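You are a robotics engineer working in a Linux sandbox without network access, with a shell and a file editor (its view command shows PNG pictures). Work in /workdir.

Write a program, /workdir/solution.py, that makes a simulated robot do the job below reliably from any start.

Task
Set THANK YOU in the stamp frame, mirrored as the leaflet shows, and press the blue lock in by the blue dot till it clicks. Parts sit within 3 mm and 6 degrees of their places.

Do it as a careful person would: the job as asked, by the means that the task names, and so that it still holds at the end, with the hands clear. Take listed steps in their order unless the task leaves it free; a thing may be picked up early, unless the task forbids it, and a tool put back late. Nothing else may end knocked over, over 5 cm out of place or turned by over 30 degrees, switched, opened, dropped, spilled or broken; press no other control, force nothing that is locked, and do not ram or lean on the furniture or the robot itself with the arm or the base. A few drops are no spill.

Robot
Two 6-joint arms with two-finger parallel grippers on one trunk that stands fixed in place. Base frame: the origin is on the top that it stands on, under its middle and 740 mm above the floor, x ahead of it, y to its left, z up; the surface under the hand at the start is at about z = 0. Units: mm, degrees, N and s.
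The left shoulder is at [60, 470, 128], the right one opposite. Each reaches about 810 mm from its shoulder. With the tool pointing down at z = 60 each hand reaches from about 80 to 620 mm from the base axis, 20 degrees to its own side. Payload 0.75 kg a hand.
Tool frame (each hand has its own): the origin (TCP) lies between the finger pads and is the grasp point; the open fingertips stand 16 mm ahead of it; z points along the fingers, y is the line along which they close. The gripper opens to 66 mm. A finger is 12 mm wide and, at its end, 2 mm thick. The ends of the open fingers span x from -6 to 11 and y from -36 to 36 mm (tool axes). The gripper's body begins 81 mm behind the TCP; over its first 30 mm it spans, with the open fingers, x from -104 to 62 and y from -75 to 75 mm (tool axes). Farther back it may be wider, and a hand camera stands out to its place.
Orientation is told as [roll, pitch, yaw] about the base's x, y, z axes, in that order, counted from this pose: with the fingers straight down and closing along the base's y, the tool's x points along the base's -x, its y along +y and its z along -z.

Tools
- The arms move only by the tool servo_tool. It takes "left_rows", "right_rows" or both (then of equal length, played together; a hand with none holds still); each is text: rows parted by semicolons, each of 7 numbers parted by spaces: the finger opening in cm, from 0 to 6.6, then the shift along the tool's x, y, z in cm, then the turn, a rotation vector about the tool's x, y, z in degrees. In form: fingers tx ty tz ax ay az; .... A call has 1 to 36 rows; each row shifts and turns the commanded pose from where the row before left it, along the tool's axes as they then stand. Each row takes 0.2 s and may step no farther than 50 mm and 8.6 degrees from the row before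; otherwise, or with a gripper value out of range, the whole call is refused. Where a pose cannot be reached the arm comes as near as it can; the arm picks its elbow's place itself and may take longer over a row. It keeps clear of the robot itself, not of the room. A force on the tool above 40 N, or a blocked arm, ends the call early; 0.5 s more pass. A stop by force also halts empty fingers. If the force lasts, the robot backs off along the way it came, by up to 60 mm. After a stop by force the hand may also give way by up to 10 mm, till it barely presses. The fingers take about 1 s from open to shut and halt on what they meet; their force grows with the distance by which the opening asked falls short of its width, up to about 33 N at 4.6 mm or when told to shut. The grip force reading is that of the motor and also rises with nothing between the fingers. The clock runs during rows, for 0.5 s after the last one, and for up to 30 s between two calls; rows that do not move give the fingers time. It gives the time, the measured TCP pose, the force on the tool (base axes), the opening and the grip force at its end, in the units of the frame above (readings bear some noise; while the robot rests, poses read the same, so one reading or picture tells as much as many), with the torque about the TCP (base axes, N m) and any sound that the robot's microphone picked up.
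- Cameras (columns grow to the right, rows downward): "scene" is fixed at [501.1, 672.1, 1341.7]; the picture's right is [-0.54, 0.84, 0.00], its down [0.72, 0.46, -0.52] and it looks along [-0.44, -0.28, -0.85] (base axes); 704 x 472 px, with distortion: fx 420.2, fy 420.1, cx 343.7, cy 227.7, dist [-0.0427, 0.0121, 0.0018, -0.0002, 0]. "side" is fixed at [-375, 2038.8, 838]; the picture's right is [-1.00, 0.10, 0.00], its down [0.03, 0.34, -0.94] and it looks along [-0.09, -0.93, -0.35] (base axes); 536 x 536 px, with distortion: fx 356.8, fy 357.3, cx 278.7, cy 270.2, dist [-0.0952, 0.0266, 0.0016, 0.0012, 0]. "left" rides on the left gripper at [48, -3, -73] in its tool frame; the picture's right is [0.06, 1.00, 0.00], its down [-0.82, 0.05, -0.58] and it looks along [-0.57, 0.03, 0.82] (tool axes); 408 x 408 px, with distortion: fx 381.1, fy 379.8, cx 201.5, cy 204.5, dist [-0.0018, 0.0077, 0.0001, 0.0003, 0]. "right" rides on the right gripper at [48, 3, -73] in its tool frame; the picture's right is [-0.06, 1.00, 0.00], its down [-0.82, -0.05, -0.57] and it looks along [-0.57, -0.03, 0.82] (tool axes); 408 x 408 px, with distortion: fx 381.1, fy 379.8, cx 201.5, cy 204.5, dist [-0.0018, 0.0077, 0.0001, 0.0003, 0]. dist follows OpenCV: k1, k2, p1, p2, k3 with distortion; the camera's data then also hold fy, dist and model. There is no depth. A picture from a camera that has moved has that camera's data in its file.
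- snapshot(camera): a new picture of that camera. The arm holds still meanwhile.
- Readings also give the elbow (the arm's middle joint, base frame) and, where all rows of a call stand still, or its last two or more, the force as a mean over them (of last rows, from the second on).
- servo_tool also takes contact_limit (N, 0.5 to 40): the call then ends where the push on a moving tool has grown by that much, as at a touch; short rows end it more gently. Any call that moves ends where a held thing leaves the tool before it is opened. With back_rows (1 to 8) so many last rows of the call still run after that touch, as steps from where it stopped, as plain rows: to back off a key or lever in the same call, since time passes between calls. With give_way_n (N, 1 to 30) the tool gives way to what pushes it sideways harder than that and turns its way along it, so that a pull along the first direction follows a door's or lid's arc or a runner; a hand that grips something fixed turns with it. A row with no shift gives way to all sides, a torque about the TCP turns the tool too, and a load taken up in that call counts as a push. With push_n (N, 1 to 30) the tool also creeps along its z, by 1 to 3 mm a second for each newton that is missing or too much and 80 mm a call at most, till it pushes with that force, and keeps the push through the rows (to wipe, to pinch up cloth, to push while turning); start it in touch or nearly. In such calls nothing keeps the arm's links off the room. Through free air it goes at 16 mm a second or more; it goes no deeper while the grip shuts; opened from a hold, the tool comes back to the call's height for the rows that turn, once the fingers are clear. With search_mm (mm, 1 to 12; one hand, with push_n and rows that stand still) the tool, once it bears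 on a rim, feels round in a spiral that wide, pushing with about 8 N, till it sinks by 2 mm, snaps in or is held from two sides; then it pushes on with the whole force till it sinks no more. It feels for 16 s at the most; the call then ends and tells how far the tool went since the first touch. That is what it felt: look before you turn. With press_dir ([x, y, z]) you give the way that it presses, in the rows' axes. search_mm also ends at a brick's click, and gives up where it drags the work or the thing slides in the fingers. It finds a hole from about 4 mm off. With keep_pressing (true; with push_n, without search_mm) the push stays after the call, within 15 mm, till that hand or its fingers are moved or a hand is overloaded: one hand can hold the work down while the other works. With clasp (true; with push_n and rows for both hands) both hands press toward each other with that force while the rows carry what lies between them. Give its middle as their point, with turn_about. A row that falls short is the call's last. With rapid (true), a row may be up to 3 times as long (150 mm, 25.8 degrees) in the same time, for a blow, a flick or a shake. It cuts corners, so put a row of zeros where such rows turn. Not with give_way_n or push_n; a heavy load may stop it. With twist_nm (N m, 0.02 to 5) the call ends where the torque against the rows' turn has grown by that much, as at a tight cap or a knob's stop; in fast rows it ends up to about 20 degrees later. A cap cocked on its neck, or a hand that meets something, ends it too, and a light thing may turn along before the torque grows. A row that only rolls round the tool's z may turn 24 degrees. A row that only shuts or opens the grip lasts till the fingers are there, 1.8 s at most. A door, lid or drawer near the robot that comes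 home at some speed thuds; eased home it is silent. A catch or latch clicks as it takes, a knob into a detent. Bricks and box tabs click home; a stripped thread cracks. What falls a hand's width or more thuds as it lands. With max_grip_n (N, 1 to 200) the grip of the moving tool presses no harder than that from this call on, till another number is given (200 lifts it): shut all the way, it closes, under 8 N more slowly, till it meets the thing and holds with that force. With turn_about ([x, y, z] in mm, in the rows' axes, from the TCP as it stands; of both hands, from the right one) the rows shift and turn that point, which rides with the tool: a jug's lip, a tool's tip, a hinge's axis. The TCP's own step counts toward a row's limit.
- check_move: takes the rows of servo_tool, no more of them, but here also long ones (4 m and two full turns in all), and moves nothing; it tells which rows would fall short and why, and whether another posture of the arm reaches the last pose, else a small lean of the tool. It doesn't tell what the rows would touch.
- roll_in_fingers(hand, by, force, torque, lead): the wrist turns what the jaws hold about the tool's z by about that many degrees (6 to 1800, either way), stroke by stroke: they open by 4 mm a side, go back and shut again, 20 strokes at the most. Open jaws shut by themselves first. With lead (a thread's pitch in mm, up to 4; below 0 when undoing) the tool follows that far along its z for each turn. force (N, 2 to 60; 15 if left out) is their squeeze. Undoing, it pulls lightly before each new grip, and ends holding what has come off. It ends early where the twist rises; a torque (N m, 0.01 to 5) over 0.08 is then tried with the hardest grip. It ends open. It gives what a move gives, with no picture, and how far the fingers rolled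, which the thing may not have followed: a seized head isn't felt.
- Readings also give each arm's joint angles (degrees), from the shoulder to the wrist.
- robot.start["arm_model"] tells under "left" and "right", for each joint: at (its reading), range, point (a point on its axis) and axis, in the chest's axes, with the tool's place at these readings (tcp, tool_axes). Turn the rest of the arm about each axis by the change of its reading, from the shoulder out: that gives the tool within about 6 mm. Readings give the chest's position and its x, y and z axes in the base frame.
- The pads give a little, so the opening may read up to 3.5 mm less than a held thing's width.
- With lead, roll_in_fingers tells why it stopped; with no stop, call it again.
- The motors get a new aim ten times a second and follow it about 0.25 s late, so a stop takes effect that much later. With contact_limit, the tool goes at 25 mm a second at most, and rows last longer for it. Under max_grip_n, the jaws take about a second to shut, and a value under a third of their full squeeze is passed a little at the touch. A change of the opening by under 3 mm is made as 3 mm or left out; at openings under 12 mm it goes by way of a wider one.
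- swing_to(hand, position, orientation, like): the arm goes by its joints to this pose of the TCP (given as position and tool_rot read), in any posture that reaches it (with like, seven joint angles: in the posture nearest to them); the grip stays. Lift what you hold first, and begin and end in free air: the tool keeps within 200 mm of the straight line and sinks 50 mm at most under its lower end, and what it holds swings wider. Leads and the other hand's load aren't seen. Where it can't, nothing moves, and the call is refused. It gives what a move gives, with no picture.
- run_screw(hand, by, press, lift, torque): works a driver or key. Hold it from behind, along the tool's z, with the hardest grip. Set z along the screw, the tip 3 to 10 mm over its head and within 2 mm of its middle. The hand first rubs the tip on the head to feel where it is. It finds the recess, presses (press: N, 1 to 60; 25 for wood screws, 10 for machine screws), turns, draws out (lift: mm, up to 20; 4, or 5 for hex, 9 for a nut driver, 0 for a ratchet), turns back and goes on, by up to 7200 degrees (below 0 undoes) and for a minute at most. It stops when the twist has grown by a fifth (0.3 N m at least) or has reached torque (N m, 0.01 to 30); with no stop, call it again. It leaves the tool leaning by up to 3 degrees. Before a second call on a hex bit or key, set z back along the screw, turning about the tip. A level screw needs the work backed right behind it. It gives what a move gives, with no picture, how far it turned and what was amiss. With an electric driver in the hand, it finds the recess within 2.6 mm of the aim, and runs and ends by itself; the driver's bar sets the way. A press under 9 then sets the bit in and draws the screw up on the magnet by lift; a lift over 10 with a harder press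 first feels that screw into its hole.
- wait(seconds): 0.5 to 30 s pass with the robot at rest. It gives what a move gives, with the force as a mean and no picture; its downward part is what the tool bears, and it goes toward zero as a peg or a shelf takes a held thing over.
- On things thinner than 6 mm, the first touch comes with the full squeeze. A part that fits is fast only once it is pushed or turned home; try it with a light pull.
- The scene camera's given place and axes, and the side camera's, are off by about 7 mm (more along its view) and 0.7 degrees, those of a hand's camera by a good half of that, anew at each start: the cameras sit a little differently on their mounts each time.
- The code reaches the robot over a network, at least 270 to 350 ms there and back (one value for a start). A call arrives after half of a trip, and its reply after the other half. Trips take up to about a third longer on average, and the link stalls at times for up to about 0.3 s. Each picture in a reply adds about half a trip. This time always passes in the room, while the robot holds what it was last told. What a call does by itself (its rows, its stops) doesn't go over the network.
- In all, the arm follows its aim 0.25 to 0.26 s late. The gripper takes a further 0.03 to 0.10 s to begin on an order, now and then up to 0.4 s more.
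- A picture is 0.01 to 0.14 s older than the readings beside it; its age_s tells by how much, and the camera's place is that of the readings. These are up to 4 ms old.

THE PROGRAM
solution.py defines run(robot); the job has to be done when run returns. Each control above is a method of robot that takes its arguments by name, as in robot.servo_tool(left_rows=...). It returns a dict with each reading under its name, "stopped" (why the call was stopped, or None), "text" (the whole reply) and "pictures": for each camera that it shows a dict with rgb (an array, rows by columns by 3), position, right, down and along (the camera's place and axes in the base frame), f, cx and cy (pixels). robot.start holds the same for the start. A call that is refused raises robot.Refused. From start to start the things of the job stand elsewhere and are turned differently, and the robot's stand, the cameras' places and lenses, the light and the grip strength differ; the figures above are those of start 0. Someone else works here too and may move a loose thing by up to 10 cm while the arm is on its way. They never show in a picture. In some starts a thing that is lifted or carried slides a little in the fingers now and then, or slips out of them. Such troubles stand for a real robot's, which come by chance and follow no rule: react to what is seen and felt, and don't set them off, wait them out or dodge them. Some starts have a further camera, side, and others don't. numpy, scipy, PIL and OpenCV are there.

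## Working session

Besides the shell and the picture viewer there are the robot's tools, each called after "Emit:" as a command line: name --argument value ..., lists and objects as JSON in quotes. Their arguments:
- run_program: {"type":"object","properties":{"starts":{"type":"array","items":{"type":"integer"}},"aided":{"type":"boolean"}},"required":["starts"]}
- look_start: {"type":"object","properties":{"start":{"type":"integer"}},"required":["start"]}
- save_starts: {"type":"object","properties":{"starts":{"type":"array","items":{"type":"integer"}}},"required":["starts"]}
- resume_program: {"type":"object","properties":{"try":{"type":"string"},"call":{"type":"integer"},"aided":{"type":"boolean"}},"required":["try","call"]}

Start 0 reads:
time_s: 0.0
left_position: [346.6, 73.2, 227.7]
left_tool_rot: [0.7, 0.6, -0.2]
left_contact_force: [0.7, -0.6, 0.2]
left_moment: [0.04, 0.02, 0.03]
left_gripper_width: 66.0
left_gripper_force: 0.0
left_joint angles: [54.1, 29.7, 0.0, 47.2, 0.1, 104.0, 53.9]
left_elbow: [176.9, 307.9, 359.0]
right_position: [361.0, -212.3, 229.6]
right_tool_rot: [-0.5, 0.4, 0.0]
right_contact_force: [1.1, -0.4, 0.2]
right_moment: [-0.01, 0.03, -0.01]
right_gripper_width: 66.0
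right_gripper_force: 0.1
right_joint angles: [40.6, 7.6, 0.0, 80.1, 0.0, 92.9, 40.5]
right_elbow: [135.0, -406.1, 416.9]
chest position: [0.1, -0.1, 128.0]
chest axes: [[1.0, -0.0002, 0.0], [0.0002, 1.0, 0.0], [0.0, 0.0, 1.0]]
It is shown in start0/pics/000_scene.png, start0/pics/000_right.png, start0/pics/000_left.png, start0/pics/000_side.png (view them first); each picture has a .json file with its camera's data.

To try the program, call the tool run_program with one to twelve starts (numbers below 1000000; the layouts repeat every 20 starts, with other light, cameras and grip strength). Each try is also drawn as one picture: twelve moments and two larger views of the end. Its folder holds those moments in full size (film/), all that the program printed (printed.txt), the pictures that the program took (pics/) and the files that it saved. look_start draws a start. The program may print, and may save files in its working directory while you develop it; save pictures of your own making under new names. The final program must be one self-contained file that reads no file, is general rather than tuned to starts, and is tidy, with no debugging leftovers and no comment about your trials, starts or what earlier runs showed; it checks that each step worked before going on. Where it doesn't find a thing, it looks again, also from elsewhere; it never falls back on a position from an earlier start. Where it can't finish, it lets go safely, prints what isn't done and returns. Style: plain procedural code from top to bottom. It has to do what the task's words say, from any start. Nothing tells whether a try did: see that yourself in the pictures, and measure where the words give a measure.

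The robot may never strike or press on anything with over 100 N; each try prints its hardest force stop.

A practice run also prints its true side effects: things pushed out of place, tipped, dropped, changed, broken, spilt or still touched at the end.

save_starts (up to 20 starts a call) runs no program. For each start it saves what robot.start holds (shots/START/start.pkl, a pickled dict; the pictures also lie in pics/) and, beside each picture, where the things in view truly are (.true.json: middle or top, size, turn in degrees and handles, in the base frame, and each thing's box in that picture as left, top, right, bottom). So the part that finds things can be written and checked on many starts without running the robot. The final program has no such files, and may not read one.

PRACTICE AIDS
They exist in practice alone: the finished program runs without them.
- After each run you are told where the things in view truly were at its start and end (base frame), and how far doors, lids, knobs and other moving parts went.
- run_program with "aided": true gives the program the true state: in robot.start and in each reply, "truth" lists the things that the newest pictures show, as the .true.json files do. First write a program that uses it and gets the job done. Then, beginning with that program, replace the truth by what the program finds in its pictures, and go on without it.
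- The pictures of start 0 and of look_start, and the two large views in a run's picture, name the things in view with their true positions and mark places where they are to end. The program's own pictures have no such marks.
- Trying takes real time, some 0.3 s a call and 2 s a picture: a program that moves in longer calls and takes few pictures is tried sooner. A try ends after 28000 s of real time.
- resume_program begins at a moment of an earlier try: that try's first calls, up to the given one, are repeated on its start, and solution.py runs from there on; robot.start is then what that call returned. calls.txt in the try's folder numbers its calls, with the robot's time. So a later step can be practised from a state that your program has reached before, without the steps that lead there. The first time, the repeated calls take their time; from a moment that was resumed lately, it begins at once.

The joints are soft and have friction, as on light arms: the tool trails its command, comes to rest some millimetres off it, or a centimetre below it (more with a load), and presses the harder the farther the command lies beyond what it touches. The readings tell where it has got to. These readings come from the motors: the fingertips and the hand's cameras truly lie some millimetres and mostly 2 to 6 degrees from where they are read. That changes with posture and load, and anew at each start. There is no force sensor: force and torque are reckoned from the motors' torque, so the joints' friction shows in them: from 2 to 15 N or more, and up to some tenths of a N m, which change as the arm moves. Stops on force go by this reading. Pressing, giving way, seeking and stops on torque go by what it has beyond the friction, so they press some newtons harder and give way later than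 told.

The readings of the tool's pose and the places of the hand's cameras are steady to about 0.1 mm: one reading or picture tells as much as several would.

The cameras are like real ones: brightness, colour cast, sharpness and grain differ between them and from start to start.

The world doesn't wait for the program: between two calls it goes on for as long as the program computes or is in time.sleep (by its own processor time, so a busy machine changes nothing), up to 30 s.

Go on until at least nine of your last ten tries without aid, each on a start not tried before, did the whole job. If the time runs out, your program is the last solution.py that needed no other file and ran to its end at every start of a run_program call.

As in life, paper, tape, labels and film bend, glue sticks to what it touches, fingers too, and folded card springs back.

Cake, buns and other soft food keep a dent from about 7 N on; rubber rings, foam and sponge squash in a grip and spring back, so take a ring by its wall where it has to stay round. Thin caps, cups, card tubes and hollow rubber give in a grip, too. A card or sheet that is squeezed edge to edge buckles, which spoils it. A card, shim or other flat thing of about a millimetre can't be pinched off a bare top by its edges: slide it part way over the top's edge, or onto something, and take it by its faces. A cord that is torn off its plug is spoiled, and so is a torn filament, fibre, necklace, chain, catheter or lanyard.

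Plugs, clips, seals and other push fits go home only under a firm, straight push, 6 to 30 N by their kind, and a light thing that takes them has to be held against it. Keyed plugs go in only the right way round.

```bash
cd /workdir; ls -laR . | head -50; cat start0/pics/*.json | head -100; nproc; free -g; python -c "import cv2, scipy, numpy; print(cv2.__version__, scipy.__version__, numpy.__version__)"
```

```text
.:
total 16
drwxr-xr-x  4 agent agent 4096 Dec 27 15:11 .
drwxr-xr-x 22 root  root  4096 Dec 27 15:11 ..
drwxr-xr-x  2 agent agent 4096 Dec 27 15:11 pics
drwxr-xr-x  3 agent agent 4096 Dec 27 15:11 start0

./pics:
total 8
drwxr-xr-x 2 agent agent 4096 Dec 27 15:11 .
drwxr-xr-x 4 agent agent 4096 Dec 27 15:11 ..

./start0:
total 12
drwxr-xr-x 3 agent agent 4096 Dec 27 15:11 .
drwxr-xr-x 4 agent agent 4096 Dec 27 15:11 ..
drwxr-xr-x 2 agent agent 4096 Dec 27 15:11 pics

./start0/pics:
total 1468
drwxr-xr-x 2 agent agent   4096 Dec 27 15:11 .
drwxr-xr-x 3 agent agent   4096 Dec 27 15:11 ..
-rw-r--r-- 1 agent agent    271 Jan  1  1970 000_left.json
-rw-r--r-- 1 agent agent 228695 Jan  1  1970 000_left.png
-rw-r--r-- 1 agent agent    276 Jan  1  1970 000_right.json
-rw-r--r-- 1 agent agent 235064 Jan  1  1970 000_right.png
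-rw-r--r-- 1 agent agent    275 Jan  1  1970 000_scene.json
-rw-r--r-- 1 agent agent 545857 Jan  1  1970 000_scene.png
-rw-r--r-- 1 agent agent    275 Jan  1  1970 000_side.json
-rw-r--r-- 1 agent agent 459852 Jan  1  1970 000_side.png
{"position": [300.3, 69.0, 302.0], "right": [-0.0563, 0.9984, 0.0129], "down": [0.8222, 0.039, 0.5679], "along": [0.5664, 0.0426, -0.8231], "f": 381.1, "cx": 201.5, "cy": 204.5, "fy": 379.8, "dist": [-0.0018, 0.0077, 0.0001, 0.0003, 0], "model": "radial", "age_s": 0.015}{"position": [314.1, -208.5, 303.5], "right": [0.0587, 0.9983, -0.0085], "down": [0.8211, -0.0435, 0.5691], "along": [0.5677, -0.0404, -0.8222], "f": 381.1, "cx": 201.5, "cy": 204.5, "fy": 379.8, "dist": [-0.0018, 0.0077, 0.0001, 0.0003, 0], "model": "radial", "age_s": 0.034}{"position": [501.1, 672.1, 1341.7], "right": [-0.5434, 0.8395, 0.0], "down": [0.7163, 0.4637, -0.5215], "along": [-0.4377, -0.2834, -0.8533], "f": 420.2, "cx": 343.7, "cy": 227.7, "fy": 420.1, "dist": [-0.0427, 0.0121, 0.0018, -0.0002, 0], "model": "radial", "age_s": 0.043}{"position": [-375.0, 2038.8, 838.0], "right": [-0.9952, 0.0976, 0.0], "down": [0.0338, 0.3447, -0.9381], "along": [-0.0916, -0.9336, -0.3463], "f": 356.8, "cx": 278.7, "cy": 270.2, "fy": 357.3, "dist": [-0.0952, 0.0266, 0.0016, 0.0012, 0], "model": "radial", "age_s": 0.021}2
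               total        used        free      shared  buff/cache   available
Mem:               3           0           3           0           0           3
Swap:              0           0           0
4.12.0 1.16.1 2.3.5
```

View /workdir/start0/pics/000_scene.png

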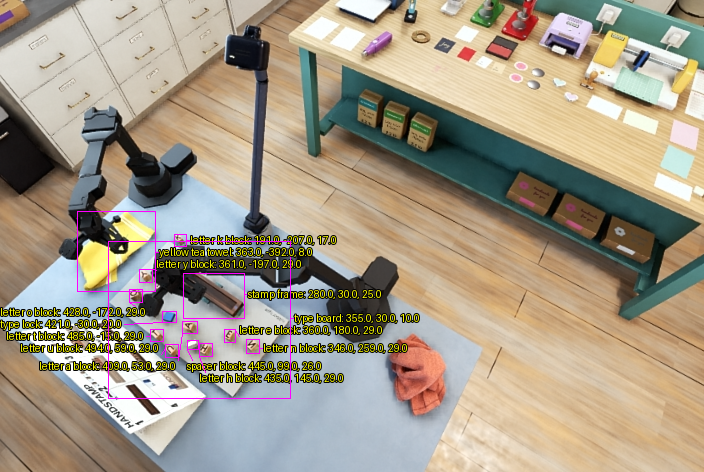

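View /workdir/start0/pics/000_right.png

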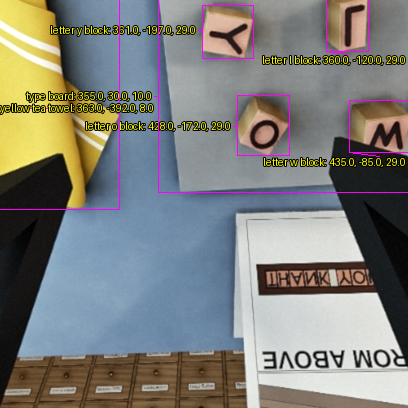

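View /workdir/start0/pics/000_left.png

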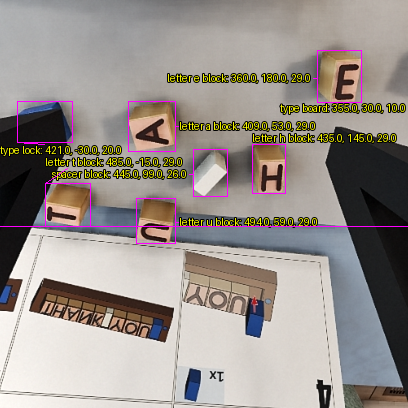

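View /workdir/start0/pics/000_side.png

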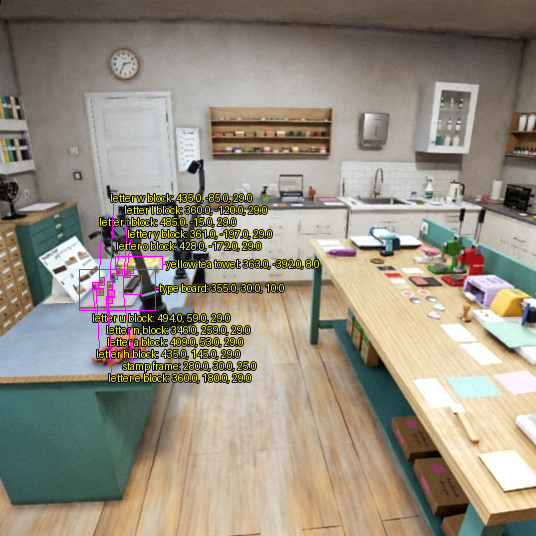

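Emit:
save_starts --starts '[0,1,2,3,4,5,6,7,8,9,10,11,12,13,14,15,16,17,18,19]'

```text
shots/0: start.pkl, pics/000_scene.true.json, pics/000_right.true.json, pics/000_left.true.json, pics/000_side.true.json
shots/1: start.pkl, pics/000_scene.true.json, pics/000_right.true.json, pics/000_left.true.json, pics/000_side.true.json
shots/2: start.pkl, pics/000_scene.true.json, pics/000_right.true.json, pics/000_left.true.json, pics/000_side.true.json
shots/3: start.pkl, pics/000_scene.true.json, pics/000_right.true.json, pics/000_left.true.json, pics/000_side.true.json
shots/4: start.pkl, pics/000_scene.true.json, pics/000_right.true.json, pics/000_left.true.json, pics/000_side.true.json
shots/5: start.pkl, pics/000_scene.true.json, pics/000_right.true.json, pics/000_left.true.json, pics/000_side.true.json
shots/6: start.pkl, pics/000_scene.true.json, pics/000_right.true.json, pics/000_left.true.json, pics/000_side.true.json
shots/7: start.pkl, pics/000_scene.true.json, pics/000_right.true.json, pics/000_left.true.json, pics/000_side.true.json
shots/8: start.pkl, pics/000_scene.true.json, pics/000_right.true.json, pics/000_left.true.json, pics/000_side.true.json
shots/9: start.pkl, pics/000_scene.true.json, pics/000_right.true.json, pics/000_left.true.json, pics/000_side.true.json
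shots/10: start.pkl, pics/000_scene.true.json, pics/000_right.true.json, pics/000_left.true.json, pics/000_side.true.json
shots/11: start.pkl, pics/000_scene.true.json, pics/000_right.true.json, pics/000_left.true.json, pics/000_side.true.json
shots/12: start.pkl, pics/000_scene.true.json, pics/000_right.true.json, pics/000_left.true.json, pics/000_side.true.json
shots/13: start.pkl, pics/000_scene.true.json, pics/000_right.true.json, pics/000_left.true.json, pics/000_side.true.json
shots/14: start.pkl, pics/000_scene.true.json, pics/000_right.true.json, pics/000_left.true.json, pics/000_side.true.json
shots/15: start.pkl, pics/000_scene.true.json, pics/000_right.true.json, pics/000_left.true.json, pics/000_side.true.json
shots/16: start.pkl, pics/000_scene.true.json, pics/000_right.true.json, pics/000_left.true.json, pics/000_side.true.json
shots/17: start.pkl, pics/000_scene.true.json, pics/000_right.true.json, pics/000_left.true.json, pics/000_side.true.json
shots/18: start.pkl, pics/000_scene.true.json, pics/000_right.true.json, pics/000_left.true.json, pics/000_side.true.json
shots/19: start.pkl, pics/000_scene.true.json, pics/000_right.true.json, pics/000_left.true.json, pics/000_side.true.json
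```

```bash
cd /workdir; ls shots/0 shots/0/pics; cat shots/0/pics/000_scene.true.json; echo; python -c "
import pickle,pprint
d=pickle.load(open('shots/0/start.pkl','rb'))
for k,v in d.items():
    if k=='pictures':
        for c,p in v.items(): print(c,{a:(b if a!='rgb' else b.shape) for a,b in p.items()})
    else: pprint.pprint((k,v))
"; pip list 2>/dev/null
```

```text
shots/0:
pics
start.pkl

shots/0/pics:
000_left.json
000_left.png
000_left.true.json
000_right.json
000_right.png
000_right.true.json
000_scene.json
000_scene.png
000_scene.true.json
000_side.json
000_side.png
000_side.true.json
{"time_s": 0.0, "things": [{"name": "letter u block", "centre": [494.0, 59.0, 29.0], "size": [21.0, 28.0, 35.0], "yaw": -6.0, "tilt": 0, "foot_top_z": [12.0, 47.0], "box": [165, 344, 178, 357]}, {"name": "letter o block", "centre": [428.0, -172.0, 29.0], "size": [25.0, 28.0, 35.0], "yaw": -119.0, "tilt": 0, "foot_top_z": [12.0, 47.0], "box": [129, 289, 142, 302]}, {"name": "letter y block", "centre": [361.0, -197.0, 29.0], "size": [23.0, 28.0, 35.0], "yaw": -13.0, "tilt": 0, "foot_top_z": [12.0, 47.0], "box": [139, 269, 152, 282]}, {"name": "spacer block", "centre": [445.0, 99.0, 26.0], "size": [12.0, 28.0, 28.0], "yaw": 57.0, "tilt": 0, "foot_top_z": [12.0, 40.0], "box": [187, 340, 198, 349]}, {"name": "letter k block", "centre": [191.0, -207.0, 17.0], "size": [19.0, 28.0, 35.0], "yaw": -16.0, "tilt": 0, "foot_top_z": [0.0, 35.0], "box": [174, 234, 186, 246]}, {"name": "letter n block", "centre": [346.0, 259.0, 29.0], "size": [22.0, 28.0, 35.0], "yaw": 82.0, "tilt": 0, "foot_top_z": [12.0, 47.0], "box": [246, 339, 259, 353]}, {"name": "letter a block", "centre": [409.0, 53.0, 29.0], "size": [24.0, 28.0, 35.0], "yaw": -164.0, "tilt": 0, "foot_top_z": [12.0, 47.0], "box": [182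, 321, 197, 333]}, {"name": "letter h block", "centre": [435.0, 145.0, 29.0], "size": [20.0, 28.0, 35.0], "yaw": -82.0, "tilt": 0, "foot_top_z": [12.0, 47.0], "box": [199, 343, 212, 356]}, {"name": "letter t block", "centre": [485.0, -15.0, 29.0], "size": [18.0, 28.0, 35.0], "yaw": 173.0, "tilt": 0, "foot_top_z": [12.0, 47.0], "box": [150, 329, 163, 341]}, {"name": "type lock", "centre": [421.0, -30.0, 20.0], "size": [16.0, 28.0, 29.0], "yaw": 109.0, "tilt": 90, "foot_top_z": [12.0, 28.0], "box": [162, 311, 176, 322]}, {"name": "letter l block", "centre": [360.0, -120.0, 29.0], "size": [16.0, 28.0, 35.0], "yaw": -82.0, "tilt": 0, "foot_top_z": [12.0, 47.0]}, {"name": "stamp frame", "centre": [280.0, 30.0, 25.0], "size": [230.0, 52.0, 26.0], "yaw": -90.0, "tilt": 0, "foot_top_z": [12.0, 38.0], "box": [183, 273, 244, 318]}, {"name": "letter e block", "centre": [360.0, 180.0, 29.0], "size": [17.0, 28.0, 35.0], "yaw": -82.0, "tilt": 0, "foot_top_z": [12.0, 47.0], "box": [224, 329, 235, 342]}, {"name": "type board", "centre": [355.0, 30.0, 10.0], "size": [540.0, 280.0, 19.0], "yaw": -90.0, "tilt": 0, "foot_top_z": [0.0, 19.0], "box": [108, 241, 290, 398]}, {"name": "letter w block", "centre": [435.0, -85.0, 29.0], "size": [30.0, 28.0, 35.0], "yaw": -86.0, "tilt": 0, "foot_top_z": [12.0, 47.0]}, {"name": "yellow tea towel", "centre": [363.0, -392.0, 8.0], "corners": [[426.0, -476.0, 5.0], [499.0, -327.0, 22.0], [216.0, -310.0, 14.0], [213.0, -478.0, 1.0]], "top_z": 43.0, "own_corners": [[211.0, -347.0, 1.0], [213.0, -478.0, 1.0], [258.0, -437.0, 6.0], [424.0, -284.0, 1.0]], "lies_open": 0.35, "box": [77, 211, 155, 291]}]}
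('stopped', None)
('text',
 'time_s: 0.0\n'
 'left_position: [346.6, 73.2, 227.7]\n'
 'left_tool_rot: [0.7, 0.6, -0.2]\n'
 'left_contact_force: [0.7, -0.6, 0.2]\n'
 'left_moment: [0.04, 0.02, 0.03]\n'
 'left_gripper_width: 66.0\n'
 'left_gripper_force: 0.0\n'
 'left_joint angles: [54.1, 29.7, 0.0, 47.2, 0.1, 104.0, 53.9]\n'
 'left_elbow: [176.9, 307.9, 359.0]\n'
 'right_position: [361.0, -212.3, 229.6]\n'
 'right_tool_rot: [-0.5, 0.4, 0.0]\n'
 'right_contact_force: [1.1, -0.4, 0.2]\n'
 'right_moment: [-0.01, 0.03, -0.01]\n'
 'right_gripper_width: 66.0\n'
 'right_gripper_force: 0.1\n'
 'right_joint angles: [40.6, 7.6, 0.0, 80.1, 0.0, 92.9, 40.5]\n'
 'right_elbow: [135.0, -406.1, 416.9]\n'
 'chest position: [0.1, -0.1, 128.0]\n'
 'chest axes: [[1.0, -0.0002, 0.0], [0.0002, 1.0, 0.0], [0.0, 0.0, 1.0]]')
('time_s', 0.0)
('left_position', [346.6, 73.2, 227.7])
('left_tool_rot', [0.7, 0.6, -0.2])
('left_contact_force', [0.7, -0.6, 0.2])
('left_moment', [0.04, 0.02, 0.03])
('left_gripper_width', 66.0)
('left_gripper_force', 0.0)
('left_joint angles', [54.1, 29.7, 0.0, 47.2, 0.1, 104.0, 53.9])
('left_elbow', [176.9, 307.9, 359.0])
('right_position', [361.0, -212.3, 229.6])
('right_tool_rot', [-0.5, 0.4, 0.0])
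('right_contact_force', [1.1, -0.4, 0.2])
('right_moment', [-0.01, 0.03, -0.01])
('right_gripper_width', 66.0)
('right_gripper_force', 0.1)
('right_joint angles', [40.6, 7.6, 0.0, 80.1, 0.0, 92.9, 40.5])
('right_elbow', [135.0, -406.1, 416.9])
('chest position', [0.1, -0.1, 128.0])
('chest axes', [[1.0, -0.0002, 0.0], [0.0002, 1.0, 0.0], [0.0, 0.0, 1.0]])
scene {'position': array([ 501.1,  672.1, 1341.7]), 'right': array([-0.5434,  0.8395,  0.    ]), 'down': array([ 0.7163,  0.4637, -0.5215]), 'along': array([-0.4377, -0.2834, -0.8533]), 'f': 420.2, 'cx': 343.7, 'cy': 227.7, 'fy': 420.1, 'dist': array([-0.0427,  0.0121,  0.0018, -0.0002,  0.    ]), 'model': 'radial', 'age_s': 0.043, 'rgb': (472, 704, 3)}
right {'position': array([ 314.1, -208.5,  303.5]), 'right': array([ 0.0587,  0.9983, -0.0085]), 'down': array([ 0.8211, -0.0435,  0.5691]), 'along': array([ 0.5677, -0.0404, -0.8222]), 'f': 381.1, 'cx': 201.5, 'cy': 204.5, 'fy': 379.8, 'dist': array([-0.0018,  0.0077,  0.0001,  0.0003,  0.    ]), 'model': 'radial', 'age_s': 0.034, 'rgb': (408, 408, 3)}
left {'position': array([300.3,  69. , 302. ]), 'right': array([-0.0563,  0.9984,  0.0129]), 'down': array([0.8222, 0.039 , 0.5679]), 'along': array([ 0.5664,  0.0426, -0.8231]), 'f': 381.1, 'cx': 201.5, 'cy': 204.5, 'fy': 379.8, 'dist': array([-0.0018,  0.0077,  0.0001,  0.0003,  0.    ]), 'model': 'radial', 'age_s': 0.015, 'rgb': (408, 408, 3)}
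side {'position': array([-375. , 2038.8,  838. ]), 'right': array([-0.9952,  0.0976,  0.    ]), 'down': array([ 0.0338,  0.3447, -0.9381]), 'along': array([-0.0916, -0.9336, -0.3463]), 'f': 356.8, 'cx': 278.7, 'cy': 270.2, 'fy': 357.3, 'dist': array([-0.0952,  0.0266,  0.0016,  0.0012,  0.    ]), 'model': 'radial', 'age_s': 0.021, 'rgb': (536, 536, 3)}
('arm_model',
 {'left': {'at': [54.14, 29.69, 0.0, 47.18, 0.08, 104.02, 53.89],
           'axis': [[0.0, 0.0, -1.0],
                    [0.8105, 0.5857, 0.0],
                    [0.0, 0.0, 0.0],
                    [0.8105, 0.5857, 0.0],
                    [-0.5704, 0.7893, -0.2271],
                    [0.8107, 0.5855, -0.0014],
                    [0.0104, -0.0119, 0.9999]],
           'point': [[60.0, 470.0, -48.0],
                     [60.0, 470.0, 0.0],
                     [60.0, 470.0, 0.0],
                     [177.3, 307.6, 231.1],
                     [291.4, 149.8, 276.6],
                     [348.5, 70.8, 299.3],
                     [347.4, 72.1, 194.5]],
           'range': [[-175.0, 175.0],
                     [-104.0, 70.0],
                     [0.0, 0.0],
                     [2.0, 178.0],
                     [-175.0, 175.0],
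                     [-105.0, 126.0],
                     [-175.0, 175.0]],
           'slides': [False, False, False, False, False, False, False],
           'tcp': [346.5, 73.2, 99.5],
           'tool_axes': [[-0.9999, 0.0039, 0.0096],
                         [0.004, 0.9999, 0.0119],
                         [-0.0096, 0.0119, -0.9999]]},
  'right': {'at': [40.61, 7.65, 0.0, 80.1, -0.05, 92.93, 40.54],
            'axis': [[0.0, 0.0, 1.0],
                     [-0.6509, 0.7592, 0.0],
                     [0.0, 0.0, 0.0],
                     [-0.6509, 0.7592, 0.0],
                     [0.7586, 0.6504, 0.0393],
                     [-0.6509, 0.7592, -0.0008],
                     [-0.0085, -0.0084, -0.9999]],
            'point': [[60.0, -470.0, -48.0],
                      [60.0, -470.0, 0.0],
                      [60.0, -470.0, 0.0],
                      [135.1, -405.6, 289.4],
                      [286.8, -275.5, 297.3],
                      [362.7, -210.5, 301.2],
                      [361.8, -211.3, 196.5]],
            'range': [[-175.0, 175.0],
                      [-104.0, 70.0],
                      [0.0, 0.0],
                      [2.0, 178.0],
                      [-175.0, 175.0],
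                      [-105.0, 126.0],
                      [-175.0, 175.0]],
            'slides': [False, False, False, False, False, False, False],
            'tcp': [361.1, -212.1, 101.5],
            'tool_axes': [[-1.0, -0.0004, 0.0077],
                          [-0.0005, 1.0, -0.0084],
                          [-0.0077, -0.0084, -0.9999]]}})
```

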